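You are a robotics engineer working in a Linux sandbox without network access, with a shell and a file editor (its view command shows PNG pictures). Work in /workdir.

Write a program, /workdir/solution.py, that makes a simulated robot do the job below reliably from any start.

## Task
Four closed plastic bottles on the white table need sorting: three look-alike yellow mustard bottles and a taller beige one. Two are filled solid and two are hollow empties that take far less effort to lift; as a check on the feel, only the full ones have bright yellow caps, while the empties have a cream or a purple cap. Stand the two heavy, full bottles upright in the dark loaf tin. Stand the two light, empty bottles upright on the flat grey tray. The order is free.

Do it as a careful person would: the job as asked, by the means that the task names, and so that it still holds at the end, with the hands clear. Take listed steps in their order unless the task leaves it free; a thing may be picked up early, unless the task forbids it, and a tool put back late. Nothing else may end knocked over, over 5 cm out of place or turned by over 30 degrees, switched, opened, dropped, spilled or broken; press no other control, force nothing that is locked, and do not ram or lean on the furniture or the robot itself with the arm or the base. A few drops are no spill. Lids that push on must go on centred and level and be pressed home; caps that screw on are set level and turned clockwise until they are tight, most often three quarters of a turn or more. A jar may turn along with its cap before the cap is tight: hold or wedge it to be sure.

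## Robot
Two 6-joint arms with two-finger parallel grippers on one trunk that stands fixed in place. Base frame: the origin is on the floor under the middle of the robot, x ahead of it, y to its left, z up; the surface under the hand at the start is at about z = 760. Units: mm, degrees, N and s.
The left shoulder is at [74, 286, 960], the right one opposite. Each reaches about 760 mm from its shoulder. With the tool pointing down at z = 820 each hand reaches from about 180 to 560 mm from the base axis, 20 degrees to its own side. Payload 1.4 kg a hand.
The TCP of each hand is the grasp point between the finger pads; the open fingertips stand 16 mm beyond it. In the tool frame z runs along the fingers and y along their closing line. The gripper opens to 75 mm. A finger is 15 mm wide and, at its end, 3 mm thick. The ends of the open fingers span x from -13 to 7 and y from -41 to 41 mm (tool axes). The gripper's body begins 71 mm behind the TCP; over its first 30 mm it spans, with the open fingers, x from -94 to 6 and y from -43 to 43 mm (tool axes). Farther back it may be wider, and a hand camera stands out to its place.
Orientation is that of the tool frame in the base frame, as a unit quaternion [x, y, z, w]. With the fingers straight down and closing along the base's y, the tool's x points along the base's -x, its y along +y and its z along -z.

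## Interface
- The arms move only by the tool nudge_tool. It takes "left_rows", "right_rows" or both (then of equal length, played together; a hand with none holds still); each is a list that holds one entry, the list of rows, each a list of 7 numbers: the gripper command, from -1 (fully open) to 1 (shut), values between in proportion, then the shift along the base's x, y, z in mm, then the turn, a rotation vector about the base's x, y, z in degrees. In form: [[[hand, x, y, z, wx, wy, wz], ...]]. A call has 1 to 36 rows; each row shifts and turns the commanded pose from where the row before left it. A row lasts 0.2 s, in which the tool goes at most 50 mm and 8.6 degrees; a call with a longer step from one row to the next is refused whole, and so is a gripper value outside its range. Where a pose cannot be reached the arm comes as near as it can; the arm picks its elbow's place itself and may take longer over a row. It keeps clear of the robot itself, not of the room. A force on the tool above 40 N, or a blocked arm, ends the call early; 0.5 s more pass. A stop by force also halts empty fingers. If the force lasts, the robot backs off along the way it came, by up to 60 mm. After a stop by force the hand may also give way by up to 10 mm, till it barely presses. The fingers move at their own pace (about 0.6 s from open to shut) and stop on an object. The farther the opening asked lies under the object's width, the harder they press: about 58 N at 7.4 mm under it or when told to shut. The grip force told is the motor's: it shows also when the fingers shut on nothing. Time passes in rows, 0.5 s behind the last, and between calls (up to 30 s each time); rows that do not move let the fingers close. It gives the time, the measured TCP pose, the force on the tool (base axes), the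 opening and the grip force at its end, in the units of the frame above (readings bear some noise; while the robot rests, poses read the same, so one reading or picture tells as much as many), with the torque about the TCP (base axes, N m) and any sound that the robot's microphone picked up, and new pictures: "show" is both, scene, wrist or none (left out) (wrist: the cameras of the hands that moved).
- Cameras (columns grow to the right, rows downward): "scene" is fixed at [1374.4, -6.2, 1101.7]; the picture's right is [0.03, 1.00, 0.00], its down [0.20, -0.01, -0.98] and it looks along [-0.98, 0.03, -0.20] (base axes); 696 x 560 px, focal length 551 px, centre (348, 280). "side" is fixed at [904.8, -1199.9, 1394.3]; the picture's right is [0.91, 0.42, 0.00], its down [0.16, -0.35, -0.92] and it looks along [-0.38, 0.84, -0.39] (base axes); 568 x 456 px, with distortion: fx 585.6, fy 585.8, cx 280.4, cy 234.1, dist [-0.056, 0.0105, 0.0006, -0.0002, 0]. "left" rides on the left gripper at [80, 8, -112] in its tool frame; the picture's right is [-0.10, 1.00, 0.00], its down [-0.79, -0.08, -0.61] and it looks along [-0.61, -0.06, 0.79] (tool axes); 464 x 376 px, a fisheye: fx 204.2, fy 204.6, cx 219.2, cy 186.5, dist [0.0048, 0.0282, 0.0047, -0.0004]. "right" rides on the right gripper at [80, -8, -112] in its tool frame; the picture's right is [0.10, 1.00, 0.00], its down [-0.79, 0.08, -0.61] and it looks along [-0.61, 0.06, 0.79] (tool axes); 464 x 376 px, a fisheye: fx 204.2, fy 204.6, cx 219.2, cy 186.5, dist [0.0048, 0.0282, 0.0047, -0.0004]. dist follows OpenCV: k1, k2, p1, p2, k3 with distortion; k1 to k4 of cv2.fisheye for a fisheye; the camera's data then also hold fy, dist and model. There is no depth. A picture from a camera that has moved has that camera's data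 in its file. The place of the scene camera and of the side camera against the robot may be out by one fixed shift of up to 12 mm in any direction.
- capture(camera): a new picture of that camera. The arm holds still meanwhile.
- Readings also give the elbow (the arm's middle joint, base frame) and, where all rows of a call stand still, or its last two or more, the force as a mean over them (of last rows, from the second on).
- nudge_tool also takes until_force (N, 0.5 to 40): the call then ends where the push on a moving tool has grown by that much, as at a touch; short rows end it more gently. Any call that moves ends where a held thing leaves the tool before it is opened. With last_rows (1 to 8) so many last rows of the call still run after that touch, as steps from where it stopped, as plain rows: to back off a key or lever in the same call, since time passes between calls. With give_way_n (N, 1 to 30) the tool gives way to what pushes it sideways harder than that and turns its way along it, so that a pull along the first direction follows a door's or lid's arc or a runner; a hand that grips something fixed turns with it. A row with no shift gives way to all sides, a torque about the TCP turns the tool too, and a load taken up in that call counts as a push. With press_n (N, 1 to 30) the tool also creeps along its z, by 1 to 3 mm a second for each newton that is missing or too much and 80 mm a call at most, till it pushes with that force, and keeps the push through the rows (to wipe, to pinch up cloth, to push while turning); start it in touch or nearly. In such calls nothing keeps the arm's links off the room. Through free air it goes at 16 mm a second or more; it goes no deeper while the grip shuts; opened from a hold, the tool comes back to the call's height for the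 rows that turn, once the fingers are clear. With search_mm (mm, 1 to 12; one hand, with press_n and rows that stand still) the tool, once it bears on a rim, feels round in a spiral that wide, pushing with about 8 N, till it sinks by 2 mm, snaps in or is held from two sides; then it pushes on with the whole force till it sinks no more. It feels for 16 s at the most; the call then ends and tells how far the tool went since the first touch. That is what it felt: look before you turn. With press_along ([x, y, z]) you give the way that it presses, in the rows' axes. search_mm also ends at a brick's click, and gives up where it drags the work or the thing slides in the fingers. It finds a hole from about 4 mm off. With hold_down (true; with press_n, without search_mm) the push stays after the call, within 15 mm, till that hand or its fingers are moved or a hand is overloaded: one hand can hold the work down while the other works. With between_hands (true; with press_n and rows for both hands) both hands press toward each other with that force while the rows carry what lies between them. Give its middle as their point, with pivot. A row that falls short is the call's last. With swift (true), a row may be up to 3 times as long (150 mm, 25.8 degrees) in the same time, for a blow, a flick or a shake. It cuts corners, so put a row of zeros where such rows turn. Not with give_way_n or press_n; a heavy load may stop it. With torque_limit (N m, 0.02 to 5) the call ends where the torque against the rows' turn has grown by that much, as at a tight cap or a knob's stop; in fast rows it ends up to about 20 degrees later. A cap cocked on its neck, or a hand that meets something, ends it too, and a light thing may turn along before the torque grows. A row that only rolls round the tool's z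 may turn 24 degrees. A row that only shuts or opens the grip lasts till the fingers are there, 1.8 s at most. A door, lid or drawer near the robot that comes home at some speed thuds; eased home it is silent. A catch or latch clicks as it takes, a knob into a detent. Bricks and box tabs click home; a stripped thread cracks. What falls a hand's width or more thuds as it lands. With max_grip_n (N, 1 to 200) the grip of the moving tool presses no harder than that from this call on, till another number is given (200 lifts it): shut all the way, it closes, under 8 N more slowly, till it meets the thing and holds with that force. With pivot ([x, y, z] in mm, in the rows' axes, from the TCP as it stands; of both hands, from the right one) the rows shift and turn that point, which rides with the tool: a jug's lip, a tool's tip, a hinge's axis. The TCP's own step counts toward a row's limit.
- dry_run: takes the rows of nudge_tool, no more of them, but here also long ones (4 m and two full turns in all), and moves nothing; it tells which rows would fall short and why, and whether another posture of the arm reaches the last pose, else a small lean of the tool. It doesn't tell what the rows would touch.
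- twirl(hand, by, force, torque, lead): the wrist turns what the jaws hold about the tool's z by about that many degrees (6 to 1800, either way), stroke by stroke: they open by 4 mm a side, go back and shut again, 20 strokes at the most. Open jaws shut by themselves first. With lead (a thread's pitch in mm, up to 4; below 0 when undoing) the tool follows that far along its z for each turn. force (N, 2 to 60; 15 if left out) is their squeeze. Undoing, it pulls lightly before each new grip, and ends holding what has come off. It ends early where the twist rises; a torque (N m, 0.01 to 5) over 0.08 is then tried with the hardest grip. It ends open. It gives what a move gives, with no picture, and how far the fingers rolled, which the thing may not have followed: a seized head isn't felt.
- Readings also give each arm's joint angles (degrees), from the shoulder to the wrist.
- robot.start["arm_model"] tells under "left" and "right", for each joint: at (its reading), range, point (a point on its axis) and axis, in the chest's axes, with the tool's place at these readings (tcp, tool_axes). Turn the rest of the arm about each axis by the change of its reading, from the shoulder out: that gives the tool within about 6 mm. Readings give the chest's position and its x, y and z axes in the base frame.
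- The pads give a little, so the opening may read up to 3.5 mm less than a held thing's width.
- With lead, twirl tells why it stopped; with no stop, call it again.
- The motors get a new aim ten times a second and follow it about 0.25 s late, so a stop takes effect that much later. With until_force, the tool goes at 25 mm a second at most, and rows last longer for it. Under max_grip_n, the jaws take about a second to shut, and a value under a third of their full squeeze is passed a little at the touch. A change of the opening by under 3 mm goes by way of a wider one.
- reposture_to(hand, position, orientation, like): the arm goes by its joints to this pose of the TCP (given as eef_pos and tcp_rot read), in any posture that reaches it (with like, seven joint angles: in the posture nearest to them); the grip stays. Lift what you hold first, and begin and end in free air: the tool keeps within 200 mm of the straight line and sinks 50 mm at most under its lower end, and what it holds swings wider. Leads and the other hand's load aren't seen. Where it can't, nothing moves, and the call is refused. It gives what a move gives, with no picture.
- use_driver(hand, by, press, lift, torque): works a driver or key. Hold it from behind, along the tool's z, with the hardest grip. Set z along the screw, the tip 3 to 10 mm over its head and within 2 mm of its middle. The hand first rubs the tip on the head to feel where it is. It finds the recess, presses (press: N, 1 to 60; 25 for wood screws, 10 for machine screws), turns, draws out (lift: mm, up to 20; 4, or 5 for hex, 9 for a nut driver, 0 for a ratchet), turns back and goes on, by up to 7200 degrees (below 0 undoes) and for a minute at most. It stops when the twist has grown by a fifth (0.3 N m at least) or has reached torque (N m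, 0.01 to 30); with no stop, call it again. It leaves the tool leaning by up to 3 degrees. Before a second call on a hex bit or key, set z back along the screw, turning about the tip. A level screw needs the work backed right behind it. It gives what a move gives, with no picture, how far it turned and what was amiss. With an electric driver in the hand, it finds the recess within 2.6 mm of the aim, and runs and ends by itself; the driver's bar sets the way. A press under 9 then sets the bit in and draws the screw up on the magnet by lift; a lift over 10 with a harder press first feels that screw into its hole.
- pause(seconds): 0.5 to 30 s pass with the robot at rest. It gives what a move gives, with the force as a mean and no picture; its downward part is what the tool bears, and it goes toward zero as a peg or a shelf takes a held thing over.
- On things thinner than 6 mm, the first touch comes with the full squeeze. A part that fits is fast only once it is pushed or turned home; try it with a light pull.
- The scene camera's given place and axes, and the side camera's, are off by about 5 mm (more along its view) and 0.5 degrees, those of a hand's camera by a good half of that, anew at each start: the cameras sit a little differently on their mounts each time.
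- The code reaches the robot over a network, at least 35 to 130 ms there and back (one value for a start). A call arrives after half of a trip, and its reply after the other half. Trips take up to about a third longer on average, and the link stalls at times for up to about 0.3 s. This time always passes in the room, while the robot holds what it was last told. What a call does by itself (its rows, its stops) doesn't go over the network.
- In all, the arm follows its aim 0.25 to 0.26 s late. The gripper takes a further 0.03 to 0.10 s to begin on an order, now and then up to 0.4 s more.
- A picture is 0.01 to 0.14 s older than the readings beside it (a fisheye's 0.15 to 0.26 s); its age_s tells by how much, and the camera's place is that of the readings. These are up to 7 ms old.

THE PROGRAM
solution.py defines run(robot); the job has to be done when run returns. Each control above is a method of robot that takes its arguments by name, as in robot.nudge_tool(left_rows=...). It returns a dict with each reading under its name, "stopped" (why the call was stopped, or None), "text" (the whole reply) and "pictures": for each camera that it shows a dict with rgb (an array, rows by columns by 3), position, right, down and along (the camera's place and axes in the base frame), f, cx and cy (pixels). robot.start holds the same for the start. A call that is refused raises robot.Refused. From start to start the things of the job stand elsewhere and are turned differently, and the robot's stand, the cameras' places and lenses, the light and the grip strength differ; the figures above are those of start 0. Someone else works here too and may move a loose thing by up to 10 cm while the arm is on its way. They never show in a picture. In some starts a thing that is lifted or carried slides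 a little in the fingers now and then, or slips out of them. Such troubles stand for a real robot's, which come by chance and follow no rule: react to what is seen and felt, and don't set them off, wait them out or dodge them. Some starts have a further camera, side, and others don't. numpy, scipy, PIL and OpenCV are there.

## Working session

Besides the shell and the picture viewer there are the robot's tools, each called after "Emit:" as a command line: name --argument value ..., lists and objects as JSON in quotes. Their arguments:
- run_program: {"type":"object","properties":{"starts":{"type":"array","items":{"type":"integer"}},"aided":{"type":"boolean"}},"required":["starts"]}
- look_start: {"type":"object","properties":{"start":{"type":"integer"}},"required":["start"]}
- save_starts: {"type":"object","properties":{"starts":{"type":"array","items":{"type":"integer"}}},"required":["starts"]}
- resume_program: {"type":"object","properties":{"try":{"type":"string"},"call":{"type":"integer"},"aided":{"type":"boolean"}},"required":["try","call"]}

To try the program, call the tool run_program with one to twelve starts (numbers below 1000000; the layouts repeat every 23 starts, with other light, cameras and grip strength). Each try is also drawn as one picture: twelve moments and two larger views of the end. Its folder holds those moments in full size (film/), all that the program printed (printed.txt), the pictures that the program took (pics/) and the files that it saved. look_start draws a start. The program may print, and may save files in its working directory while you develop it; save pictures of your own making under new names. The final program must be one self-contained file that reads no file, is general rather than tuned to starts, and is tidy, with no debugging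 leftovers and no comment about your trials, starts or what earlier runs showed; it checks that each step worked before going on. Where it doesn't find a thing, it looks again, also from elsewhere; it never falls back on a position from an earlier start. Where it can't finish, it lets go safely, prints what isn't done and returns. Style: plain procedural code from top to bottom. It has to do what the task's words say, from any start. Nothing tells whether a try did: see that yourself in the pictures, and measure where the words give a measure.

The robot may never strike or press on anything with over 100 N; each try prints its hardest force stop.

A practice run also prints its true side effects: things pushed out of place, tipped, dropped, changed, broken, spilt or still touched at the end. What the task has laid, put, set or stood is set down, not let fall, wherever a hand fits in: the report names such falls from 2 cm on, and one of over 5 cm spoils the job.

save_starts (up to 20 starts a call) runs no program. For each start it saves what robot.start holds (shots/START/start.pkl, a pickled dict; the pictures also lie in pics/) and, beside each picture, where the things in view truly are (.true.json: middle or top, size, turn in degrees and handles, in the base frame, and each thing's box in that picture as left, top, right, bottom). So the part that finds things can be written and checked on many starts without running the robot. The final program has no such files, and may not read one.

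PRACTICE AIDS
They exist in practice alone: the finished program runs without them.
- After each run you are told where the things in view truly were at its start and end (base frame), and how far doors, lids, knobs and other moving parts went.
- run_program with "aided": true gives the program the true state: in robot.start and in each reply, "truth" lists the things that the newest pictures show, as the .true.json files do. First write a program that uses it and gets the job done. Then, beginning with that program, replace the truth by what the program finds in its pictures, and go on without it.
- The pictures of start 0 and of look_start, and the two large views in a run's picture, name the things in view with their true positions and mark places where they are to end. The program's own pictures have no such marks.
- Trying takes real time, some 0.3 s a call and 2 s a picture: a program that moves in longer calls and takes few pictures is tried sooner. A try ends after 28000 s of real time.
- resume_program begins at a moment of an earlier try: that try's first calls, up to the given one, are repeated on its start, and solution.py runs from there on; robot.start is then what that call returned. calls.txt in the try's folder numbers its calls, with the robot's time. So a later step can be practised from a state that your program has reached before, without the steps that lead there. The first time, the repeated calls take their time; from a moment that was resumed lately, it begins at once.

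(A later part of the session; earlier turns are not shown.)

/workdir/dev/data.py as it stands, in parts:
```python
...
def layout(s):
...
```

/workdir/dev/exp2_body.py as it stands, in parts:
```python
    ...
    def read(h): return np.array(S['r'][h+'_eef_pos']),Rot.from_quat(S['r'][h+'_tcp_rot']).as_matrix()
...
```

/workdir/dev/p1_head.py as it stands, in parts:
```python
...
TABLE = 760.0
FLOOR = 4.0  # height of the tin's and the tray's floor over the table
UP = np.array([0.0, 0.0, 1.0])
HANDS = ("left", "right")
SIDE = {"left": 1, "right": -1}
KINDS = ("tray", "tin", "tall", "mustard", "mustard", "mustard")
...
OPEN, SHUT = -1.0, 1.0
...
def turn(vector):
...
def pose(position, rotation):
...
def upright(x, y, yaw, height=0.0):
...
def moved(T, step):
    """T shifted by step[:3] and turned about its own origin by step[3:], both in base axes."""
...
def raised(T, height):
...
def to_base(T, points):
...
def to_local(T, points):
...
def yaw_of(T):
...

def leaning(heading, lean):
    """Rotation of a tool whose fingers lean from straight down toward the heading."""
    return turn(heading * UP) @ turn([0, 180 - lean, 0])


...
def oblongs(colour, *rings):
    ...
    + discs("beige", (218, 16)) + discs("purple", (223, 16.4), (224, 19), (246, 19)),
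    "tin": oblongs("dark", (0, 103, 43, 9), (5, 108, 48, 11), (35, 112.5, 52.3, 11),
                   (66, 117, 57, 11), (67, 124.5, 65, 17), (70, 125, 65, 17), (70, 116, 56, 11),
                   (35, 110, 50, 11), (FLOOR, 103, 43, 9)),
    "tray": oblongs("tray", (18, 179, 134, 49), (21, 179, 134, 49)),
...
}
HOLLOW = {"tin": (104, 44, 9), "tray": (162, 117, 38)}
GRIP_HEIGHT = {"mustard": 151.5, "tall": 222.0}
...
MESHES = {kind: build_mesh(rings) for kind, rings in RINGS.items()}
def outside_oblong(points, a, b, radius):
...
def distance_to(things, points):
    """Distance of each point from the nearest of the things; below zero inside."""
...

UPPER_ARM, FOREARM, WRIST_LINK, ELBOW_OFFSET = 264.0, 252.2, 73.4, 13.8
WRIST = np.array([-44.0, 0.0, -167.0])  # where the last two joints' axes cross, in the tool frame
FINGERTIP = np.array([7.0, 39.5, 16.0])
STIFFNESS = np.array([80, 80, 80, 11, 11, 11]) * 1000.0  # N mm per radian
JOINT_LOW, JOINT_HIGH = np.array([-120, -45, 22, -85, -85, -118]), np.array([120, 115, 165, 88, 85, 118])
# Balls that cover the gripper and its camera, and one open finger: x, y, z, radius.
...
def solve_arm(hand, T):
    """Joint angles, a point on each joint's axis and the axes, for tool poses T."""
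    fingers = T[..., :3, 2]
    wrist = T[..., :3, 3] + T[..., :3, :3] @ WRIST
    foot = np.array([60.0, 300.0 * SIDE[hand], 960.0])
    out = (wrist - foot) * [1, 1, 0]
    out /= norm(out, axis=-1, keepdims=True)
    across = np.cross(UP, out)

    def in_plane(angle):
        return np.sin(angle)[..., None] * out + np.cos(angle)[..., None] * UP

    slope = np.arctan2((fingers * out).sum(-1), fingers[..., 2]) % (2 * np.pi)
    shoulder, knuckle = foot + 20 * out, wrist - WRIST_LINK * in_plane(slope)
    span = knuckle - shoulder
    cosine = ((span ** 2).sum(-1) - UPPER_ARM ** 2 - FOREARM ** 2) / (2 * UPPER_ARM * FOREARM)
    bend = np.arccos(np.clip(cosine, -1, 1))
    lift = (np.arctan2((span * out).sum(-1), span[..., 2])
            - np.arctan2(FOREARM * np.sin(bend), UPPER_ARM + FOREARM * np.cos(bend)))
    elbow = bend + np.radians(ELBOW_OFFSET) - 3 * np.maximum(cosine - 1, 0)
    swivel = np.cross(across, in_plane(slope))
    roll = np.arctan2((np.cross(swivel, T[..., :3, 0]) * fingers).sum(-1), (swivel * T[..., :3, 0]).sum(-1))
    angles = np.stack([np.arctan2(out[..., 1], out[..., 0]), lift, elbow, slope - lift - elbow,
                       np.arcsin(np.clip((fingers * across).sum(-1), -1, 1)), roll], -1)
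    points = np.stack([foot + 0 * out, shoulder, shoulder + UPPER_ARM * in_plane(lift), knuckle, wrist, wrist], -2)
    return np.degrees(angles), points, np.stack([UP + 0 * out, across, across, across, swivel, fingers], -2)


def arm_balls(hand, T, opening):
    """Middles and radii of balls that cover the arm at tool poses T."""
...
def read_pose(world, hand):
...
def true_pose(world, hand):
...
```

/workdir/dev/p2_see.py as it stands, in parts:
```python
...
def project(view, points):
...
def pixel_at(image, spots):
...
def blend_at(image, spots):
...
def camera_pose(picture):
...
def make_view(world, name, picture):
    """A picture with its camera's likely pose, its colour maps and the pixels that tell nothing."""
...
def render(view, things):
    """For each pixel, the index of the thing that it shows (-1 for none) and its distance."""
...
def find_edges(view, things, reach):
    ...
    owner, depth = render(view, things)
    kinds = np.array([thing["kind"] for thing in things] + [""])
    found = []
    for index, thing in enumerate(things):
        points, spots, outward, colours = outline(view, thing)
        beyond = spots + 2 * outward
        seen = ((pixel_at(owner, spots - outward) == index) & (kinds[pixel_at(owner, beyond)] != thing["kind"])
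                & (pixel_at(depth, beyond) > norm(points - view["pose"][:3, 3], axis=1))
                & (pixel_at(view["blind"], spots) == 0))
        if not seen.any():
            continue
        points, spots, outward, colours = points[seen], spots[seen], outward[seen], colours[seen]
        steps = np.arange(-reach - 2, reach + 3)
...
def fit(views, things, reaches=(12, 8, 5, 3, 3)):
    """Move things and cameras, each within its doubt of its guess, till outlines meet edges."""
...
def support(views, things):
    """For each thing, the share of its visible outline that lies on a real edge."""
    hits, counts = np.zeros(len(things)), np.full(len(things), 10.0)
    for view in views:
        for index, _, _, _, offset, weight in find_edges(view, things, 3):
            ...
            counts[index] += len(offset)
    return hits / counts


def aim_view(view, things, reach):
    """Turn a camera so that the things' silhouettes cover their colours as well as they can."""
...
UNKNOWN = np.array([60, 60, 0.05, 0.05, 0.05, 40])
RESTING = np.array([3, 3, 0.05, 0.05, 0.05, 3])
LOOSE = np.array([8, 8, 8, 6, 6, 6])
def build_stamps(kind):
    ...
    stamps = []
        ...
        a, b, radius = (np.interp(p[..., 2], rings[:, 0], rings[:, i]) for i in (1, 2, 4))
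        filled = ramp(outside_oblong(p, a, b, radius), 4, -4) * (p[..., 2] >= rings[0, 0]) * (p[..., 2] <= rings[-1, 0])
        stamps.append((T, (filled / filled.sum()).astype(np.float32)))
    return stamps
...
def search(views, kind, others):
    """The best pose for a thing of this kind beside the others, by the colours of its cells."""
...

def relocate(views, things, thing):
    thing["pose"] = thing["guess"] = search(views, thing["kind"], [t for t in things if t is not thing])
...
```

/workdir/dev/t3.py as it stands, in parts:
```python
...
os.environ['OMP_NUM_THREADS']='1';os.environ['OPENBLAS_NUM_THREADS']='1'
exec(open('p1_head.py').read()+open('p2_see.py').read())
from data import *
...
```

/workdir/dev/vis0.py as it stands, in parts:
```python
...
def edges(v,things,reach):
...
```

```bash
cd /workdir/dev; python3 - <<'EOF'
s=open('p1_head.py').read()
s=s.replace('''def leaning(heading, lean):
    """Rotation of a tool whose fingers lean from straight down toward the heading."""
    return turn(heading * UP) @ turn([0, 180 - lean, 0])
''','''def tool_pose(numbers):
    """The pose for x, y, z, heading, roll and lean; the fingers lean from straight down toward the heading."""
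    numbers = np.asarray(numbers, float)
    angles = numbers[..., 3:].reshape(-1, 3) * [1, 1, -1]
    rotation = Rotation.from_euler("ZXY", angles, degrees=True).as_matrix() * [-1, 1, -1]
    return pose(numbers[..., :3], rotation.reshape(numbers.shape[:-1] + (3, 3)))


def tool_numbers(T):
    angles = Rotation.from_matrix(T[:3, :3] * [-1, 1, -1]).as_euler("ZXY", degrees=True)
    return np.r_[T[:3, 3], angles * [1, 1, -1]]
''')
s=s.replace('''    "tin": oblongs("dark", (0, 103, 43, 9), (5, 108, 48, 11), (35, 112.5, 52.3, 11),
                   (66, 117, 57, 11), (67, 124.5, 65, 17), (70, 125, 65, 17), (70, 116, 56, 11),
                   (35, 110, 50, 11), (FLOOR, 103, 43, 9)),''','''    "tin": oblongs("shadow", (0, 103, 43, 9), (5, 108, 48, 11))
    + oblongs("dark", (35, 112.5, 52.3, 11), (66, 117, 57, 11), (67, 124.5, 65, 17), (70, 125, 65, 17),
              (70, 116, 56, 11), (35, 110, 50, 11), (FLOOR, 103, 43, 9)),''')
s=s.replace('''HOLLOW = {"tin": (104, 44, 9), "tray": (162, 117, 38)}''','''HOLLOW = {"tin": (104, 44, 9), "tray": (162, 117, 38), "table": (130, 260, 30)}''')
s=s.replace("np.array([-120, -45, 22, -85, -85, -118])","np.array([-120, -45, 26, -85, -85, -118])")
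s=s.replace('''    foot = np.array([60.0, 300.0 * SIDE[hand], 960.0])
''','''    foot = FOOT[hand]
''')
s=s.replace('''UPPER_ARM, FOREARM,''','''FOOT = {hand: np.array([60.0, 300.0 * SIDE[hand], 960.0]) for hand in HANDS}
UPPER_ARM, FOREARM,''',1)
open('p1_head.py','w').write(s)
s=open('p2_see.py').read()
s=s.replace("(p[..., 2] >= rings[0, 0])","(p[..., 2] > rings[0, 0] - 1)")
s=s.replace('''                & (pixel_at(view["blind"], spots) == 0))
        if not seen''','''                & (pixel_at(view["blind"], spots) == 0) & (colours != "shadow"))
        if not seen''')
s=s.replace('''    """For each thing, the share of its visible outline that lies on a real edge."""
    hits, counts = np.zeros(len(things)), np.full(len(things), 10.0)
''','''    """For each thing, how many points of its outline lie on a real edge, and how many are in sight."""
    hits, counts = np.zeros((2, len(things)))
''').replace("    return hits / counts\n","    return hits, counts\n")
s=s[:s.index("def relocate(")]
s+='''def doubtful(views, things, needed=0):
    """Indices of the things that the pictures don't bear out, or that show fewer edge points than needed."""
    hits, counts = support(views, things)
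    shares = (hits + 12) / (counts + 12)
    return [i for i in np.argsort(shares) if shares[i] < 0.55 or hits[i] < needed]


def relocate(views, things, index):
    """Search anew for one thing, and keep the pose that finds the most edges."""
    thing = things[index]
    found = search(views, thing["kind"], things[:index] + things[index + 1:])
    best = -np.inf
    for start in [thing["pose"]] + [found @ pose([0, 0, 0], turn(yaw * UP)) for yaw in (0, 45, 90, 135)]:
        trial, trial_views = [dict(other) for other in things], [dict(view) for view in views]
        trial[index].update(pose=start, guess=start, doubt=UNKNOWN)
        fit(trial_views, trial, (12, 8, 5, 3))
        hits, counts = support(trial_views, trial)
        if (hits - 0.4 * counts).sum() > best:
            best, choice = (hits - 0.4 * counts).sum(), trial[index]
    thing.update(choice)


def find_all(views):
    """All six things from scratch, while the hands' cameras are still only roughly known."""
    things = []
    for kind in KINDS:
        found = search(views, kind, things)
        things.append({"kind": kind, "pose": found, "guess": found, "doubt": UNKNOWN})
        if len(things) >= 3:
            for view in views:
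                if view["name"] in HANDS:
                    aim_view(view, things, 30)
            fit(views, things, (12, 8, 5))
    fit(views, things)
    for _ in range(2):
        for index in doubtful(views, things, 60):
            relocate(views, things, index)
            fit(views, things)
    return things


def read_caps(views, things):
    """Mark as full the two mustard bottles whose caps are the yellowest."""
    mustards = [index for index, thing in enumerate(things) if thing["kind"] == "mustard"]
    samples = {index: [] for index in mustards}
    for view in views:
        owner, _ = render(view, things)
        for index in mustards:
            cap = to_base(things[index]["pose"], np.mgrid[-4:5:4, -4:5:4, 158:175:4].reshape(3, -1).T)
            spots = project(view, cap)
            seen = (pixel_at(owner, spots) == index) & (pixel_at(view["blind"], spots) == 0)
            red, _, blue = pixel_at(view["image"], spots[seen]).T
            samples[index].extend(blue / (red + 0.01))
    for index in mustards:
        things[index]["paleness"] = np.median(samples[index] + [things[index].get("paleness", 0.4)])
    palest = max(mustards, key=lambda index: things[index]["paleness"])
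    for index, thing in enumerate(things):
        thing["full"] = index in mustards and index != palest


def calibrate_mount(camera, views):
    """Shift a hand camera on its mount till the open fingertips appear where its pictures show them."""
    light = np.max([view["image"][..., 0] for view in views], 0)
    view = dict(views[0], pose=camera["mount"])
    tips = FINGERTIP * [[1, 1, 1], [1, -1, 1]]
    spots = project(view, tips)
    window = np.mgrid[-12:12:0.25, -12:16:0.25].T
    offsets = []
    for spot in spots:
        patch = blend_at(light, spot + window)
        dark = patch < np.percentile(patch, [5, 60]).mean()
        top = dark.any(1).argmax()
        if not 8 < top < 90 or not dark[top + 3].any():
            return
        offsets += [window[top + 3][dark[top + 3], 0].mean(), window[top, 0, 1]]
    J = np.stack([(project(view, tips - axis) - spots).ravel() for axis in np.eye(3)], 1)
    shift = np.linalg.solve(J.T @ J + 0.08 * np.eye(3), J.T @ offsets)
    camera["mount"] = moved(camera["mount"], np.r_[shift, 0, 0, 0])


'''
open('p2_see.py','w').write(s)
EOF
cat > p3_look.py <<'EOF'
# ---------------------------------------------------------------- keeping track

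def new_world(robot):
    world = {"robot": robot, "reading": robot.start, "cameras": list(robot.start["pictures"])}
    for name, picture in robot.start["pictures"].items():
        if name in HANDS:
            world[name] = {"mount": inv(read_pose(world, name)) @ camera_pose(picture), "error": np.eye(4),
                           "doubt": np.array([7, 7, 7, 3, 3, 3]), "grip": OPEN, "load": 0.0,
                           "held": None, "hold": np.eye(4)}
        else:
            world[name] = {"pose": camera_pose(picture), "doubt": np.array([9, 9, 9, 0.5, 0.5, 0.5])}
    return world


def take_views(world, names):
    views = []
    for name in names:
        world["reading"] = world["robot"].capture(camera=name)
        views.append(make_view(world, name, world["reading"]["pictures"][name]))
    return views


def keep_cameras(world, views):
    """Take over what a fit has told of the fixed cameras' places and of the hands' true poses."""
    for view in views:
        camera = world[view["name"]]
        if view["name"] in HANDS:
            camera["error"] = inv(view["read"]) @ view["pose"] @ inv(camera["mount"])
        else:
            camera["pose"], camera["doubt"] = view["pose"], np.array([0.3, 0.3, 0.3, 0.02, 0.02, 0.02])


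def lies_in(thing, place):
    return outside_oblong(to_local(place["pose"], thing["pose"][:3, 3]), *HOLLOW[place["kind"]]) < 0


def stand(world, bottle):
    """Take the bottle to stand upright on whatever is under it."""
    T = bottle["pose"]
    height = FLOOR * any(lies_in(bottle, place) for place in world["things"][:2])
    bottle["pose"] = upright(T[0, 3], T[1, 3], yaw_of(T), height)


def look(world, names):
    """Bring the world up to date from these cameras, and from all if something has moved."""
    things = world["things"]
    held = [(hand, world[hand]["held"]) for hand in HANDS if world[hand]["held"]]
    for thing in things:
        thing.update(guess=thing["pose"], doubt=RESTING)
    for hand, bottle in held:
        T = true_pose(world, hand) @ world[hand]["hold"]
        bottle.update(pose=T, guess=T, doubt=LOOSE)
    views = take_views(world, names)
    fit(views, things)
    if doubtful(views, things):
        for item in things + views:
            item["pose"] = item["guess"]
        views += take_views(world, [name for name in world["cameras"] if name not in names])
        fit(views, things, (20, 16, 12, 8, 5, 3, 3))
        for _ in range(2):
            for index in doubtful(views, things):
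                if things[index]["doubt"] is not LOOSE:
                    relocate(views, things, index)
                    fit(views, things)
        if not held:
            read_caps(views, things)
    keep_cameras(world, views)
    for hand, bottle in held:
        world[hand]["hold"] = inv(true_pose(world, hand)) @ bottle["pose"]
    for bottle in things[2:]:
        if bottle["doubt"] is not LOOSE:
            stand(world, bottle)
    return views


EOF
cat > p4_plan.py <<'EOF'
# ---------------------------------------------------------------- planning

HOVER = 65  # height over a grasp from which the open hand comes down
CARRY = 30  # height of a carried bottle over the table
ENTRY = {"tin": 92, "tray": 42, "table": CARRY}  # height over its spot from which a bottle comes down
SNUGNESS = {"tin": 2.5, "tray": 0.6, "table": 0.6}


def penalty(slack):
    """Small for ample slack (mm), 1 for none, and more for less."""
    room = np.maximum(slack, 0)
    return 0.9 * np.exp(-room / 10) + 0.1 * np.exp(-room / 35) - np.minimum(slack, 0) / 3


def arm_cost(world, hand, T, opening, obstacles, margin=0):
    """How near the arm comes to its joints' ends, to things and to the robot at tool poses T."""
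    angles = solve_arm(hand, T @ inv(world[hand]["error"]))[0]
    spare = np.minimum(angles - JOINT_LOW, JOINT_HIGH - angles) * [3, 3, 1.2, 3, 3, 3]
    middles, radii = arm_balls(hand, T, opening)
    other = HANDS[hand == "left"]
    other_middles, other_radii = arm_balls(other, true_pose(world, other), 75)
    to_other = (cdist(middles.reshape(-1, 3), other_middles) - other_radii).min(1).reshape(middles.shape[:-1])
    to_trunk = np.where(np.arange(len(radii)) < 14, middles[..., 0] - 70, 500)
    gaps = np.min([distance_to(obstacles, middles), to_other - 15, to_trunk, middles[..., 2] - TABLE], 0) - radii
    return penalty(spare).sum(-1) + penalty(gaps.min(-1) - margin)


def body_points(bottle):
    return MESHES[bottle["kind"]]["points"][2::3, ::2].reshape(-1, 3)


def evolve(cost, low, high, count):
    """The numbers between low and high with the least cost, and that cost."""
    random = np.random.default_rng(0)
    low, high = np.array(low, float), np.array(high, float)
    samples = np.r_[[(low + high) / 2], random.uniform(low, high, (4 * count, len(low)))]
    for generation in range(11):
        costs = cost(samples)
        elite = samples[np.argsort(costs)[:count // 10]]
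        noise = random.normal(size=(9 * len(elite), len(low))) * (high - low) * 0.12 * 0.72 ** generation
        samples = np.r_[elite, np.clip(np.repeat(elite, 9, 0) + noise, low, high)]
    return elite[0], costs.min()


def place_for(world, bottle):
    return world["things"][1 if bottle["full"] else 0]


def waiting(world):
    """The bottles that don't yet stand where they belong."""
    return [bottle for bottle in world["things"][2:] if not lies_in(bottle, place_for(world, bottle))]


def stopover_for(bottle):
    """The part of the bare table from which a bottle is most easily taken to its place."""
    return {"kind": "table", "pose": upright(480, 200 if bottle["full"] else -60, 0, -FLOOR)}


def grasp_poses(hand, bottle, swing, lean):
    """Tool poses with the fingertips round the cap, swung aside from the straight line from the shoulder."""
    x, y, z = bottle["pose"][:3, 3]
    heading = swing + np.degrees(np.arctan2(y - FOOT[hand][1], x - FOOT[hand][0]))
    beyond = np.interp(lean, [25, 40, 60, 90], [3, 5, 8, 13]) * (1.6 if bottle["kind"] == "tall" else 1)
    T = tool_pose(np.stack([x + beyond * np.cos(np.radians(heading)), y + beyond * np.sin(np.radians(heading)),
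                            z + GRIP_HEIGHT[bottle["kind"]] + 0 * lean, heading, 0 * lean, lean], -1))
    return T @ pose(-FINGERTIP * [1, 0, 1], np.eye(3))


def spot_poses(numbers):
    """A standing bottle's poses in the frame of its place, for shifts along and across it and a turn."""
    return pose(numbers * [1, 1, 0] + FLOOR * UP, turn(numbers[..., 2:] * UP))


def spot_range(place):
    a, b, _ = HOLLOW[place["kind"]]
    return np.array([a - 40, b - 30, 200])


def spot_cost(world, hand, bottle, place, spots, hold):
    """How awkward it is to stand the bottle on these spots of the place and to let go of it."""
    others = [thing for thing in world["things"] if thing is not bottle]
    T = place["pose"] @ spots
    tool, snugness = T @ inv(hold), SNUGNESS[place["kind"]]
    cost = sum(arm_cost(world, hand, raised(tool, height), 75, others)
               for height in (0, max(HOVER, ENTRY[place["kind"]])))
    foot = to_base(spots, MESHES[bottle["kind"]]["points"][2])
    cost += penalty(-snugness * outside_oblong(foot, *HOLLOW[place["kind"]]).max(-1))
    neighbours = [thing for thing in others if thing is not place]
    cost += penalty(0.8 * snugness * distance_to(neighbours, to_base(T, body_points(bottle))).min(-1))
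    offset = T[..., :2, 3] - place["pose"][:2, 3]
    if place["kind"] == "table":
        return cost + 0.003 * norm(offset, axis=-1)
    for partner in waiting(world):
        if partner is not bottle and partner["full"] == bottle["full"]:
            approach = [150, partner["pose"][1, 3]] - place["pose"][:2, 3]
            cost += 0.6 * penalty(snugness * (2 * norm(offset, axis=-1) - 94))
            cost += 0.002 * (offset @ approach / norm(approach) + HOLLOW[place["kind"]][1])
    return cost + 0.0003 * norm(offset, axis=-1)


def plan_transfer(world, hand, bottle, place):
    """The grasp, in the bottle's frame, that suits both its pick-up and its set-down, and its cost."""
    others = [thing for thing in world["things"] if thing is not bottle]

    def cost(numbers):
        swing, lean = numbers[:, 0], numbers[:, 1]
        grasp = grasp_poses(hand, bottle, swing, lean)
        return (sum(arm_cost(world, hand, raised(grasp, height), 75, others) for height in (0, HOVER))
                + spot_cost(world, hand, bottle, place, spot_poses(numbers[:, 2:]), inv(grasp) @ bottle["pose"])
                + 0.2 * ((lean - 48) / 35) ** 2 + 0.15 * (swing / 60) ** 2)

    reach = spot_range(place)
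    numbers, least = evolve(cost, np.r_[-75, 28, -reach], np.r_[75, 88, reach], 400)
    return inv(bottle["pose"]) @ grasp_poses(hand, bottle, numbers[0], numbers[1]), least


def plan_spot(world, hand, place):
    """The best spot of the place for the bottle as the hand holds it, and its cost."""
    bottle, hold, reach = world[hand]["held"], world[hand]["hold"], spot_range(place)
    numbers, least = evolve(lambda numbers: spot_cost(world, hand, bottle, place, spot_poses(numbers), hold),
                            -reach, reach, 300)
    return spot_poses(numbers), least


def plan_route(world, hand, goal):
    """Tool poses that lead to the goal clear of everything; a held bottle stays upright and low."""
    bottle = world[hand]["held"]
    obstacles = [thing for thing in world["things"] if thing is not bottle]
    straight = np.linspace(tool_numbers(true_pose(world, hand)), tool_numbers(goal), 4)
    blend = np.array([np.interp(np.linspace(0, 3, 31), range(4), corner) for corner in np.eye(4)]).T

    def corners(numbers):
        return straight + np.pad(numbers.reshape(-1, 2, 6), ((0, 0), (1, 1), (0, 0)))

    def cost(numbers):
        path = blend @ corners(numbers)
        T = tool_pose(path)
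        toll = 0.06 + arm_cost(world, hand, T, 36 if bottle else 75, obstacles, 12)
        if bottle:
            points = to_base(T @ world[hand]["hold"], body_points(bottle))
            height = points[..., 2].min(-1) - TABLE
            toll += penalty(distance_to(obstacles, points).min(-1) - 10) + penalty(2 * (height - 18))
            toll += 0.002 * height + penalty(np.minimum(points[..., 0] - 170, 860 - points[..., 0]).min(-1))
        lengths = norm(np.diff(path, axis=1) * [1, 1, 1, 2, 2, 2], axis=2)
        return ((toll[:, 1:] + toll[:, :-1]) * lengths).sum(1)

    reach = np.tile([220, 220, 200, 60, 0, 0 if bottle else 35], 2)
    return list(tool_pose(corners(evolve(cost, -reach, reach, 80)[0])[0, 1:]))


EOF
cat > t7.py <<'EOF'
import os
os.environ['OMP_NUM_THREADS']='1';os.environ['OPENBLAS_NUM_THREADS']='1'
exec(''.join(open(f).read() for f in ['p1_head.py','p2_see.py','p3_look.py','p4_plan.py']))
from data import *
import time,sys,types
np.set_printoptions(precision=0,suppress=True,linewidth=170)
PARK={h:tool_pose([330,380*SIDE[h],1130,-15*SIDE[h],0,30]) for h in HANDS}
def setpose(w,h,T):
    w['reading'][h+'_eef_pos']=T[:3,3];w['reading'][h+'_tcp_rot']=Rotation.from_matrix(T[:3,:3]).as_quat()
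def one(s):
    d=dict(start(s));w=new_world(types.SimpleNamespace(start=d));L=layout(s);out=[f'layout {s}']
    w['things']=[dict(name=k,kind={'honey':'mustard','mild':'mustard','must':'mustard'}.get(k,k),pose=upright(*L[k]),full=k in('mild','must')) for k in ['tray','tin','tall','honey','mild','must']]
    for n in range(7):
        W=waiting(w)
        if not W: break
        for h in HANDS: setpose(w,h,PARK[h])
        t0=time.time()
        opts=[(plan_transfer(w,h,b,place_for(w,b)),h,b,place_for(w,b)) for b in W for h in (HANDS[:1] if b['full'] else HANDS)]
        allc=[(o[2]['name'],o[1][0],round(o[0][1],1)) for o in opts]
        best=min(opts,key=lambda o:o[0][1])
        if best[0][1]>2.2:
            opts=[(plan_transfer(w,h,b,stopover_for(b)),h,b,stopover_for(b)) for b in W for h in HANDS]
            best=min(opts,key=lambda o:o[0][1])
        (g,c),h,b,pl=best;t1=time.time()
        G=b['pose']@g
        r=plan_route(w,h,raised(G,HOVER));t2=time.time()
        setpose(w,h,raised(G,CARRY));w[h]['held']=b;w[h]['hold']=inv(g)
        sp,c2=plan_spot(w,h,pl);T=pl['pose']@sp
        r2=plan_route(w,h,raised(T@g,ENTRY[pl['kind']]))
        b['pose']=T;w[h]['held']=None;w[h]['hold']=np.eye(4)
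        out.append(f"  {b['name']:5s} {h:5s} {pl['kind']:5s} c {c:.2f} {c2:.2f} grasp {tool_numbers(G)[[0,1,3,5]]} place {tool_numbers(T@g)[[0,1,3]]} spot {sp[:2,3]} {yaw_of(sp):.0f} h {np.array([(x@inv(g))[2,3]-TABLE for x in r2])} t {t1-t0:.1f} {t2-t1:.1f} {time.time()-t2:.1f} {allc}")
    return '\n'.join(out)
if __name__=='__main__':
    from multiprocessing import Pool
    for r in Pool(2).imap(one,range(23)): print(r)
EOF
python3 t7.py | cut -c1-230
```

```text
layout 0
  honey right tray  c 0.35 0.22 grasp [654. -38.  32.  63.] place [ 603. -395.   -8.] spot [ 87. -24.] -90 h [68. 75. 46.] t 6.0 1.3 3.8 [('tall', 'l', np.float64(1.2)), ('tall', 'r', np.float64(0.4)), ('honey', 'l', np.float64(1.
  tall  right tray  c 0.22 0.14 grasp [283. -72.  52.  40.] place [ 471. -329.   -2.] spot [-64.  -0.] -94 h [62. 73. 46.] t 3.9 1.3 2.9 [('tall', 'l', np.float64(0.8)), ('tall', 'r', np.float64(0.2)), ('mild', 'l', np.float64(0.5
  must  left  tin   c 0.40 0.34 grasp [465.  -4. -33.  48.] place [511. 354.  50.] spot [53. -0.] 148 h [ 59. 117.  96.] t 2.1 1.1 4.0 [('mild', 'l', np.float64(0.5)), ('must', 'l', np.float64(0.4))]
  mild  left  tin   c 0.39 0.28 grasp [361. 168.  -7.  35.] place [421. 396. -26.] spot [-48.  -3.] 12 h [ 99. 108.  96.] t 1.0 1.2 4.0 [('mild', 'l', np.float64(0.4))]
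layout 1
  tall  right tray  c 0.38 0.30 grasp [514. -29.  35.  65.] place [ 643. -484.  -22.] spot [-67. -41.] 1 h [68. 74. 46.] t 6.0 1.2 2.7 [('tall', 'l', np.float64(9.7)), ('tall', 'r', np.float64(0.4)), ('honey', 'l', np.float64(2.7)
  honey right tray  c 0.37 0.20 grasp [661. -33.  24.  65.] place [ 589. -333.  -35.] spot [79. 16.] 86 h [53. 75. 46.] t 4.3 1.2 3.9 [('honey', 'l', np.float64(1.7)), ('honey', 'r', np.float64(0.4)), ('mild', 'l', np.float64(0.5)
  must  left  tin   c 0.44 0.30 grasp [676.  85.  -7.  66.] place [673. 346.  11.] spot [-53.  -0.] -148 h [ 51. 115.  96.] t 1.9 1.1 3.9 [('mild', 'l', np.float64(0.5)), ('must', 'l', np.float64(0.4))]
  mild  left  tin   c 0.39 0.30 grasp [424. 190. -46.  45.] place [573. 357.  15.] spot [50.  0.] -26 h [ 34. 111.  96.] t 1.0 1.2 4.3 [('mild', 'l', np.float64(0.4))]
layout 2
  tall  right tray  c 0.35 0.31 grasp [409.   4.  43.  55.] place [ 616. -341.   -5.] spot [ 67. -41.] -180 h [55. 78. 46.] t 6.0 1.2 2.7 [('tall', 'l', np.float64(1.3)), ('tall', 'r', np.float64(0.4)), ('honey', 'l', np.float64(1
  honey right tray  c 0.31 0.23 grasp [606. -17.  27.  57.] place [ 461. -340.  -56.] spot [-73.  18.] 64 h [68. 78. 46.] t 3.8 1.2 3.8 [('honey', 'l', np.float64(0.7)), ('honey', 'r', np.float64(0.3)), ('mild', 'l', np.float64(0.
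  mild  left  tin   c 0.36 0.28 grasp [427. 158. -10.  48.] place [602. 400.  -3.] spot [53. -0.] -148 h [103. 127.  96.] t 2.2 1.2 4.1 [('mild', 'l', np.float64(0.4)), ('must', 'l', np.float64(0.4))]
  must  left  tin   c 0.32 0.26 grasp [631. 148.  -8.  53.] place [520. 336.  22.] spot [-50.   0.] 26 h [ 74. 111.  96.] t 1.1 1.3 4.2 [('must', 'l', np.float64(0.3))]
layout 3
  tall  right tray  c 0.31 0.25 grasp [485.  58.  39.  56.] place [ 510. -407.    2.] spot [-85. -21.] 90 h [62. 77. 46.] t 5.8 1.2 2.7 [('tall', 'l', np.float64(0.9)), ('tall', 'r', np.float64(0.3)), ('honey', 'l', np.float64(0.9
  mild  left  tin   c 0.39 0.26 grasp [379. 140.   7.  46.] place [536. 416. -20.] spot [53.  0.] -148 h [113. 126.  96.] t 4.1 1.2 4.0 [('honey', 'l', np.float64(0.4)), ('honey', 'r', np.float64(0.5)), ('mild', 'l', np.float64(0.
  must  left  tin   c 0.38 0.32 grasp [498. 193.   8.  42.] place [447. 366. -20.] spot [-50.   0.] 27 h [106. 113.  96.] t 3.0 1.1 3.7 [('honey', 'l', np.float64(0.4)), ('honey', 'r', np.float64(0.5)), ('must', 'l', np.float64(0.
  honey left  tray  c 0.33 0.22 grasp [654.  94. -16.  69.] place [ 465. -239.  -60.] spot [81. 20.] -77 h [53. 75. 46.] t 2.3 1.4 4.2 [('honey', 'l', np.float64(0.3)), ('honey', 'r', np.float64(0.5))]
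layout 4
  tall  right tray  c 0.37 0.32 grasp [ 592. -226.   10.   61.] place [ 624. -482.  -23.] spot [-74.  24.] 127 h [63. 70. 46.] t 5.8 1.4 2.7 [('tall', 'l', np.float64(45.3)), ('tall', 'r', np.float64(0.4)), ('honey', 'l', np.float
  mild  left  tin   c 0.38 0.31 grasp [408. -17. -33.  42.] place [455. 284.  27.] spot [ 51. -10.] -180 h [ 95. 126.  96.] t 3.9 1.3 3.6 [('honey', 'l', np.float64(9.2)), ('honey', 'r', np.float64(0.6)), ('mild', 'l', np.float64(
  must  left  tin   c 0.44 0.39 grasp [541.  13. -36.  53.] place [436. 183.  46.] spot [-49.   7.] 175 h [107. 111.  96.] t 2.9 1.1 3.7 [('honey', 'l', np.float64(9.2)), ('honey', 'r', np.float64(0.6)), ('must', 'l', np.float64(0
  honey right tray  c 0.45 0.26 grasp [676.  12.  24.  71.] place [ 475. -449.   33.] spot [ 68. -20.] -130 h [46. 77. 46.] t 1.9 1.1 3.7 [('honey', 'l', np.float64(9.8)), ('honey', 'r', np.float64(0.5))]
layout 5
  must  left  tin   c 0.44 0.29 grasp [492. 405.  44.  46.] place [512. 613.  46.] spot [54.  0.] -33 h [ 79. 120.  96.] t 6.0 1.3 4.0 [('tall', 'l', np.float64(0.6)), ('tall', 'r', np.float64(0.5)), ('honey', 'l', np.float64(0.5)
  mild  left  tin   c 0.41 0.29 grasp [376. 389.  40.  38.] place [422. 564.  21.] spot [-51.  -0.] 28 h [ 96. 114.  96.] t 5.0 1.2 3.6 [('tall', 'l', np.float64(0.6)), ('tall', 'r', np.float64(0.5)), ('honey', 'l', np.float64(0.5
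  tall  right tray  c 0.46 0.29 grasp [489. 194.  47.  71.] place [ 561. -197.  -22.] spot [ 83. -19.] 90 h [56. 74. 46.] t 3.6 1.2 2.7 [('tall', 'l', np.float64(0.6)), ('tall', 'r', np.float64(0.5)), ('honey', 'l', np.float64(0.5
  honey left  tray  c 0.22 0.15 grasp [679. 332.   3.  61.] place [ 404. -180.  -44.] spot [-68.   5.] -91 h [46. 79. 46.] t 2.1 1.2 3.6 [('honey', 'l', np.float64(0.2)), ('honey', 'r', np.float64(279.2))]
layout 6
  must  left  tin   c 0.42 0.29 grasp [627. 216. -31.  60.] place [651. 468.  17.] spot [53. -0.] -32 h [ 37. 115.  96.] t 5.7 1.2 3.7 [('tall', 'l', np.float64(0.9)), ('tall', 'r', np.float64(0.4)), ('honey', 'l', np.float64(1.6)
  mild  left  tin   c 0.37 0.26 grasp [433. 216. -32.  48.] place [553. 442.  28.] spot [-50.  -0.] 153 h [101. 116.  96.] t 4.5 1.2 3.5 [('tall', 'l', np.float64(0.9)), ('tall', 'r', np.float64(0.4)), ('honey', 'l', np.float64(0.
  tall  right tray  c 0.43 0.32 grasp [544.  92.  35.  67.] place [ 635. -276.   23.] spot [-80. -19.] 74 h [66. 73. 46.] t 3.5 1.2 2.7 [('tall', 'l', np.float64(0.9)), ('tall', 'r', np.float64(0.4)), ('honey', 'l', np.float64(0.8
  honey left  tray  c 0.45 0.28 grasp [730. 179.  -6.  73.] place [ 611. -111.  -44.] spot [72. 45.] -176 h [49. 73. 46.] t 1.9 1.1 3.6 [('honey', 'l', np.float64(0.5)), ('honey', 'r', np.float64(69.1))]
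layout 7
  tall  right tray  c 0.37 0.27 grasp [531.  59.  40.  67.] place [ 659. -172.    5.] spot [ 81. -17.] -90 h [65. 68. 46.] t 6.0 1.2 2.6 [('tall', 'l', np.float64(0.7)), ('tall', 'r', np.float64(0.4)), ('honey', 'l', np.float64(0.
  mild  left  tin   c 0.33 0.29 grasp [481. 180. -11.  47.] place [504. 516.  -2.] spot [53.  0.] 32 h [ 52. 115.  96.] t 4.1 1.2 3.6 [('honey', 'l', np.float64(0.5)), ('honey', 'r', np.float64(52.4)), ('mild', 'l', np.float64(0.3
  must  left  tin   c 0.43 0.30 grasp [648. 276.  28.  58.] place [399. 527. -30.] spot [-51.   0.] -151 h [ 75. 116.  96.] t 2.8 1.1 3.5 [('honey', 'l', np.float64(0.5)), ('honey', 'r', np.float64(52.4)), ('must', 'l', np.float64
  honey left  tray  c 0.37 0.19 grasp [731. 153. -15.  72.] place [ 506. -145.  -21.] spot [-65.  16.] 51 h [57. 75. 46.] t 2.0 1.1 4.1 [('honey', 'l', np.float64(0.4)), ('honey', 'r', np.float64(52.4))]
layout 8
  tall  right tray  c 0.36 0.32 grasp [411. -30.  39.  53.] place [ 589. -429.  -19.] spot [ 81. -17.] -90 h [50. 75. 46.] t 5.7 1.2 2.6 [('tall', 'l', np.float64(36.4)), ('tall', 'r', np.float64(0.4)), ('honey', 'l', np.float64(5
  honey right tray  c 0.26 0.18 grasp [646. -82.  25.  58.] place [ 447. -469.   19.] spot [-61.  -5.] -65 h [76. 84. 46.] t 3.7 1.2 3.8 [('honey', 'l', np.float64(4.2)), ('honey', 'r', np.float64(0.3)), ('mild', 'l', np.float64(0
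  mild  left  tin   c 0.45 0.36 grasp [405. 130. -22.  44.] place [495. 410.  22.] spot [-51.   9.] -180 h [ 93. 117.  96.] t 1.8 1.3 4.7 [('mild', 'l', np.float64(0.4)), ('must', 'l', np.float64(0.5))]
  must  left  tin   c 0.50 0.45 grasp [529. 135. -17.  54.] place [532. 313.  59.] spot [50. -8.] 175 h [ 64. 118.  96.] t 1.0 1.2 4.2 [('must', 'l', np.float64(0.5))]
layout 9
  tall  right tray  c 0.34 0.29 grasp [472.  11.  36.  59.] place [ 626. -328.   -1.] spot [82. 18.] -90 h [69. 74. 46.] t 5.6 1.1 2.6 [('tall', 'l', np.float64(0.9)), ('tall', 'r', np.float64(0.3)), ('honey', 'l', np.float64(0.9)
  must  left  tin   c 0.41 0.34 grasp [659. 344.   1.  56.] place [403. 487. -28.] spot [-53.   0.] 31 h [ 54. 117.  96.] t 4.4 1.7 4.5 [('honey', 'l', np.float64(0.5)), ('honey', 'r', np.float64(1.6)), ('mild', 'l', np.float64(0.
  mild  left  tin   c 0.34 0.30 grasp [527. 209. -20.  44.] place [429. 386.  71.] spot [50. -0.] 26 h [104. 122.  96.] t 3.0 1.2 4.0 [('honey', 'l', np.float64(0.5)), ('honey', 'r', np.float64(1.6)), ('mild', 'l', np.float64(0.3)
  honey left  tray  c 0.44 0.28 grasp [703. 116. -14.  74.] place [ 571. -165.  -46.] spot [-74. -47.] 0 h [65. 72. 46.] t 2.0 1.3 4.0 [('honey', 'l', np.float64(0.4)), ('honey', 'r', np.float64(1.6))]
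layout 10
  tall  right tray  c 0.29 0.24 grasp [414.  -3.  48.  54.] place [ 573. -366.  -25.] spot [-82. -18.] 91 h [79. 72. 46.] t 6.6 1.8 3.7 [('tall', 'l', np.float64(0.9)), ('tall', 'r', np.float64(0.3)), ('honey', 'l', np.float64(0.8
  must  left  tin   c 0.31 0.26 grasp [530. 195. -25.  49.] place [465. 453.  57.] spot [-53.   0.] 148 h [ 60. 117.  96.] t 4.9 1.5 4.4 [('honey', 'l', np.float64(0.4)), ('honey', 'r', np.float64(0.5)), ('mild', 'l', np.float64(0
  honey left  tray  c 0.32 0.20 grasp [665.  84. -23.  69.] place [ 486. -219.  -49.] spot [80. 17.] 90 h [64. 72. 46.] t 3.9 1.6 4.0 [('honey', 'l', np.float64(0.3)), ('honey', 'r', np.float64(0.5)), ('mild', 'l', np.float64(0.4)
  mild  left  tin   c 0.40 0.28 grasp [335. 139. -37.  36.] place [407. 370.  53.] spot [49.  0.] 155 h [ 77. 120.  96.] t 1.0 1.2 3.9 [('mild', 'l', np.float64(0.4))]
layout 11
  tall  right tray  c 0.37 0.29 grasp [438.  95.  42.  61.] place [ 641. -191.   21.] spot [ 68. -40.] 173 h [70. 65. 46.] t 6.0 1.3 3.0 [('tall', 'l', np.float64(0.7)), ('tall', 'r', np.float64(0.4)), ('honey', 'l', np.float64(0.
  honey left  tray  c 0.38 0.23 grasp [625. 138.  13.  59.] place [ 506. -100.  -37.] spot [-69.  41.] 6 h [58. 74. 46.] t 4.4 1.4 4.0 [('honey', 'l', np.float64(0.4)), ('honey', 'r', np.float64(0.6)), ('mild', 'l', np.float64(0.4
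  mild  left  tin   c 0.44 0.31 grasp [441. 210.  -8.  40.] place [509. 420.  30.] spot [-53.   0.] -32 h [66. 99. 96.] t 2.2 1.2 3.9 [('mild', 'l', np.float64(0.4)), ('must', 'l', np.float64(0.4))]
  must  left  tin   c 0.35 0.29 grasp [534. 259. -24.  43.] place [416. 465.  -0.] spot [50. -0.] -27 h [ 78. 112.  96.] t 1.0 1.2 4.2 [('must', 'l', np.float64(0.4))]
layout 12
  tall  right tray  c 0.33 0.27 grasp [450. 101.  46.  59.] place [ 569. -168.   32.] spot [-69.  44.] 180 h [75. 67. 46.] t 7.5 1.4 2.9 [('tall', 'l', np.float64(0.6)), ('tall', 'r', np.float64(0.3)), ('honey', 'l', np.float64(0.
  must  left  tin   c 0.35 0.30 grasp [497. 219.   2.  46.] place [514. 486.  64.] spot [53.  0.] -33 h [ 61. 120.  96.] t 4.5 1.5 4.3 [('honey', 'l', np.float64(0.4)), ('honey', 'r', np.float64(1.3)), ('mild', 'l', np.float64(0.5
  honey left  tray  c 0.35 0.19 grasp [708.  97. -21.  69.] place [ 426. -108.  -13.] spot [ 69. -15.] 63 h [63. 80. 46.] t 3.1 1.2 3.9 [('honey', 'l', np.float64(0.3)), ('honey', 'r', np.float64(1.3)), ('mild', 'l', np.float64(0.
  mild  left  tin   c 0.42 0.27 grasp [343. 362.  35.  34.] place [413. 490.  -3.] spot [-49.  -0.] -25 h [ 69. 113.  96.] t 1.0 1.2 4.1 [('mild', 'l', np.float64(0.4))]
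layout 13
  tall  right tray  c 0.34 0.25 grasp [519.  74.  35.  59.] place [ 495. -282.  -27.] spot [85. 20.] -90 h [78. 77. 46.] t 6.7 1.2 2.8 [('tall', 'l', np.float64(0.6)), ('tall', 'r', np.float64(0.3)), ('honey', 'l', np.float64(0.8)
  honey left  tray  c 0.34 0.14 grasp [667. 138.  -4.  58.] place [ 436. -135.  -66.] spot [-67.  -4.] 91 h [59. 76. 46.] t 3.9 1.3 4.2 [('honey', 'l', np.float64(0.3)), ('honey', 'r', np.float64(0.9)), ('mild', 'l', np.float64(0.
  must  left  tin   c 0.43 0.38 grasp [568. 228. -22.  54.] place [483. 613.  -4.] spot [51. -9.] 180 h [ 78. 118.  96.] t 2.4 1.8 4.1 [('mild', 'l', np.float64(0.5)), ('must', 'l', np.float64(0.4))]
  mild  left  tin   c 0.57 0.48 grasp [423. 155. -20.  49.] place [559. 537.  48.] spot [-54.  -0.] 34 h [ 53. 113.  96.] t 1.0 1.4 4.5 [('mild', 'l', np.float64(0.6))]
layout 14
  tall  right tray  c 0.33 0.28 grasp [434. -80.  23.  52.] place [ 531. -519.  -12.] spot [-82. -18.] 89 h [69. 70. 46.] t 6.1 1.3 2.8 [('tall', 'l', np.float64(2.0)), ('tall', 'r', np.float64(0.3)), ('honey', 'l', np.float64(28.
  must  left  tin   c 0.36 0.31 grasp [614. 172.  -6.  56.] place [531. 430. -36.] spot [53. -0.] -147 h [ 95. 118.  96.] t 5.7 2.0 3.9 [('honey', 'l', np.float64(28.3)), ('honey', 'r', np.float64(0.5)), ('mild', 'l', np.float64(0
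  mild  left  tin   c 0.38 0.30 grasp [385.  58. -10.  47.] place [532. 325.  45.] spot [-50.   0.] 26 h [ 59. 115.  96.] t 3.1 1.2 3.8 [('honey', 'l', np.float64(28.3)), ('honey', 'r', np.float64(0.5)), ('mild', 'l', np.float64(0
  honey right tray  c 0.52 0.23 grasp [747. -83.  16.  79.] place [ 543. -370.  -48.] spot [ 65. -14.] -125 h [50. 77. 46.] t 1.9 1.2 3.7 [('honey', 'l', np.float64(27.3)), ('honey', 'r', np.float64(0.5))]
layout 15
  must  left  tin   c 0.36 0.28 grasp [577. 185.  -3.  55.] place [621. 325. -20.] spot [53. -0.] 32 h [ 95. 114.  96.] t 7.5 1.2 4.1 [('tall', 'l', np.float64(0.8)), ('tall', 'r', np.float64(0.4)), ('honey', 'l', np.float64(1.9))
  mild  left  tin   c 0.34 0.25 grasp [394.  63. -17.  45.] place [520. 321.  -5.] spot [-49.  -0.] 26 h [ 74. 111.  96.] t 5.2 1.3 3.8 [('tall', 'l', np.float64(0.8)), ('tall', 'r', np.float64(0.4)), ('honey', 'l', np.float64(1.5
  tall  right tray  c 0.37 0.29 grasp [517.  26.  30.  55.] place [ 470. -368.  -19.] spot [69. 43.] 180 h [57. 79. 46.] t 4.3 1.4 2.6 [('tall', 'l', np.float64(0.7)), ('tall', 'r', np.float64(0.4)), ('honey', 'l', np.float64(1.5)
  honey left  tray  c 0.30 0.23 grasp [612.  39. -22.  63.] place [ 417. -216.  -68.] spot [-69. -31.] -32 h [51. 74. 46.] t 1.9 1.1 3.7 [('honey', 'l', np.float64(0.3)), ('honey', 'r', np.float64(0.3))]
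layout 16
  tall  right tray  c 0.33 0.25 grasp [479.  62.  46.  62.] place [ 645. -288.   -5.] spot [ 83. -19.] 90 h [61. 72. 46.] t 6.2 1.3 3.1 [('tall', 'l', np.float64(0.9)), ('tall', 'r', np.float64(0.3)), ('honey', 'l', np.float64(1.0
  honey right tray  c 0.25 0.17 grasp [623. -36.  32.  59.] place [ 503. -237.  -44.] spot [-61.   3.] 110 h [61. 76. 46.] t 4.3 1.3 4.3 [('honey', 'l', np.float64(0.4)), ('honey', 'r', np.float64(0.2)), ('mild', 'l', np.float64(0
  mild  left  tin   c 0.35 0.28 grasp [460. 186. -24.  45.] place [474. 500.  36.] spot [-53.   0.] 149 h [ 67. 114.  96.] t 2.2 1.3 4.3 [('mild', 'l', np.float64(0.3)), ('must', 'l', np.float64(0.5))]
  must  left  tin   c 0.40 0.34 grasp [624. 160. -16.  50.] place [373. 484.  -4.] spot [48. -6.] -175 h [ 53. 107.  96.] t 1.1 1.4 4.7 [('must', 'l', np.float64(0.4))]
layout 17
  tall  right tray  c 0.28 0.24 grasp [411.   1.  48.  52.] place [ 495. -467.  -55.] spot [-83. -19.] 93 h [45. 84. 46.] t 6.8 1.3 2.8 [('tall', 'l', np.float64(1.3)), ('tall', 'r', np.float64(0.3)), ('honey', 'l', np.float64(1.0
  must  left  tin   c 0.37 0.28 grasp [539. 218. -31.  48.] place [552. 407.  29.] spot [-53.   0.] 148 h [ 91. 115.  96.] t 4.2 1.2 4.0 [('honey', 'l', np.float64(0.6)), ('honey', 'r', np.float64(0.7)), ('mild', 'l', np.float64(0
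  mild  left  tin   c 0.36 0.28 grasp [410. 162. -41.  39.] place [451. 420.  16.] spot [50.  0.] -26 h [ 81. 117.  96.] t 3.3 1.3 4.3 [('honey', 'l', np.float64(0.6)), ('honey', 'r', np.float64(0.7)), ('mild', 'l', np.float64(0.4
  honey left  tray  c 0.52 0.32 grasp [673.  98.  -5.  79.] place [ 421. -303.  -75.] spot [84. 33.] 125 h [51. 72. 46.] t 2.5 1.2 4.0 [('honey', 'l', np.float64(0.5)), ('honey', 'r', np.float64(0.7))]
layout 18
  tall  right tray  c 0.35 0.31 grasp [499. -27.  29.  53.] place [ 496. -437.  -28.] spot [69. 43.] 0 h [76. 70. 46.] t 6.9 1.4 3.1 [('tall', 'l', np.float64(1.0)), ('tall', 'r', np.float64(0.3)), ('honey', 'l', np.float64(42.2))
  mild  left  tin   c 0.38 0.29 grasp [380.  90. -48.  33.] place [434. 358.  26.] spot [53. -0.] 147 h [106. 121.  96.] t 4.3 1.3 4.0 [('honey', 'l', np.float64(41.9)), ('honey', 'r', np.float64(1.4)), ('mild', 'l', np.float64(0.
  must  left  tin   c 0.42 0.35 grasp [623.  85. -20.  54.] place [417. 254.  56.] spot [-50.   0.] 27 h [ 56. 113.  96.] t 3.4 1.4 4.0 [('honey', 'l', np.float64(41.4)), ('honey', 'r', np.float64(1.4)), ('must', 'l', np.float64(0
  honey right tray  c 1.37 0.36 grasp [779. -48.  20.  88.] place [ 539. -295.  -47.] spot [-76.  20.] -65 h [60. 73. 46.] t 2.0 1.2 4.1 [('honey', 'l', np.float64(40.6)), ('honey', 'r', np.float64(1.4))]
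layout 19
  tall  right tray  c 0.33 0.26 grasp [475.  26.  46.  61.] place [ 621. -485.  -25.] spot [ 80. -16.] -90 h [67. 76. 46.] t 7.7 1.2 2.7 [('tall', 'l', np.float64(11.8)), ('tall', 'r', np.float64(0.3)), ('honey', 'l', np.float64(2
  mild  left  tin   c 0.49 0.29 grasp [415. 255. -38.  51.] place [612. 449.  31.] spot [52.  0.] -150 h [ 89. 120.  96.] t 4.2 1.2 4.4 [('honey', 'l', np.float64(1.8)), ('honey', 'r', np.float64(0.6)), ('mild', 'l', np.float64(0.
  must  left  tin   c 0.31 0.29 grasp [453. 149. -25.  40.] place [519. 413.  18.] spot [-49.   2.] -160 h [ 54. 117.  96.] t 3.9 1.2 3.8 [('honey', 'l', np.float64(1.8)), ('honey', 'r', np.float64(0.6)), ('must', 'l', np.float64(
  honey right tray  c 0.59 0.22 grasp [727.   3.  25.  82.] place [ 535. -367.  -53.] spot [-60.   0.] -76 h [63. 73. 46.] t 2.7 1.6 4.4 [('honey', 'l', np.float64(1.7)), ('honey', 'r', np.float64(0.6))]
layout 20
  tall  right tray  c 0.37 0.33 grasp [418. -20.  31.  52.] place [ 550. -432.   -0.] spot [67. 41.] -0 h [64. 74. 46.] t 6.5 1.4 2.8 [('tall', 'l', np.float64(1.4)), ('tall', 'r', np.float64(0.4)), ('honey', 'l', np.float64(1.9))
  mild  left  tin   c 0.37 0.29 grasp [409. 132. -27.  44.] place [518. 474.  44.] spot [53.  0.] 31 h [116. 118.  96.] t 4.2 1.2 4.0 [('honey', 'l', np.float64(1.0)), ('honey', 'r', np.float64(0.4)), ('mild', 'l', np.float64(0.4)
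  honey right tray  c 0.40 0.24 grasp [627.  27.  34.  64.] place [ 563. -275.  -40.] spot [-68. -36.] -19 h [63. 75. 46.] t 3.3 1.4 4.0 [('honey', 'l', np.float64(1.0)), ('honey', 'r', np.float64(0.4)), ('must', 'l', np.float64(0
  must  left  tin   c 0.40 0.35 grasp [541. 129.   2.  44.] place [500. 373.  23.] spot [-51.  -0.] -152 h [ 93. 113.  96.] t 1.0 1.2 3.8 [('must', 'l', np.float64(0.4))]
layout 21
  tall  right tray  c 0.34 0.28 grasp [552. -69.  29.  60.] place [ 588. -466.  -28.] spot [ 68. -39.] 13 h [73. 73. 46.] t 6.3 1.2 2.8 [('tall', 'l', np.float64(1.6)), ('tall', 'r', np.float64(0.3)), ('honey', 'l', np.float64(1.7
  mild  left  tin   c 0.34 0.27 grasp [377.  20. -44.  45.] place [550. 331.  -6.] spot [-53.   0.] 148 h [ 56. 117.  96.] t 4.4 1.5 4.3 [('honey', 'l', np.float64(1.1)), ('honey', 'r', np.float64(0.5)), ('mild', 'l', np.float64(0
  must  left  tin   c 0.46 0.36 grasp [659.  96. -18.  59.] place [448. 341. -30.] spot [48. -5.] 6 h [ 60. 116.  96.] t 3.2 1.4 3.8 [('honey', 'l', np.float64(1.1)), ('honey', 'r', np.float64(0.5)), ('must', 'l', np.float64(0.5))
  honey right tray  c 0.52 0.29 grasp [721. -61.  20.  73.] place [ 483. -347.   42.] spot [-77.  20.] 70 h [45. 76. 46.] t 2.2 1.2 3.8 [('honey', 'l', np.float64(1.1)), ('honey', 'r', np.float64(0.5))]
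layout 22
  tall  right tray  c 0.42 0.30 grasp [463.  50.  48.  70.] place [ 712. -264.   -0.] spot [-77.  16.] -76 h [67. 75. 46.] t 5.8 1.4 3.2 [('tall', 'l', np.float64(1.0)), ('tall', 'r', np.float64(0.4)), ('honey', 'l', np.float64(1.
  honey right tray  c 0.30 0.18 grasp [622.  12.  36.  63.] place [ 564. -246.  -36.] spot [67. 10.] 114 h [64. 75. 46.] t 4.2 1.3 3.5 [('honey', 'l', np.float64(0.5)), ('honey', 'r', np.float64(0.3)), ('mild', 'l', np.float64(0.7
  must  left  tin   c 0.53 0.36 grasp [476. 261. -43.  61.] place [667. 474.  24.] spot [-53.   0.] 31 h [ 76. 116.  96.] t 1.8 1.3 3.5 [('mild', 'l', np.float64(0.7)), ('must', 'l', np.float64(0.5))]
  mild  left  tin   c 0.47 0.38 grasp [545. 152. -25.  63.] place [663. 371.  40.] spot [50. -0.] -27 h [106. 111.  96.] t 1.0 1.1 3.5 [('mild', 'l', np.float64(0.5))]
```

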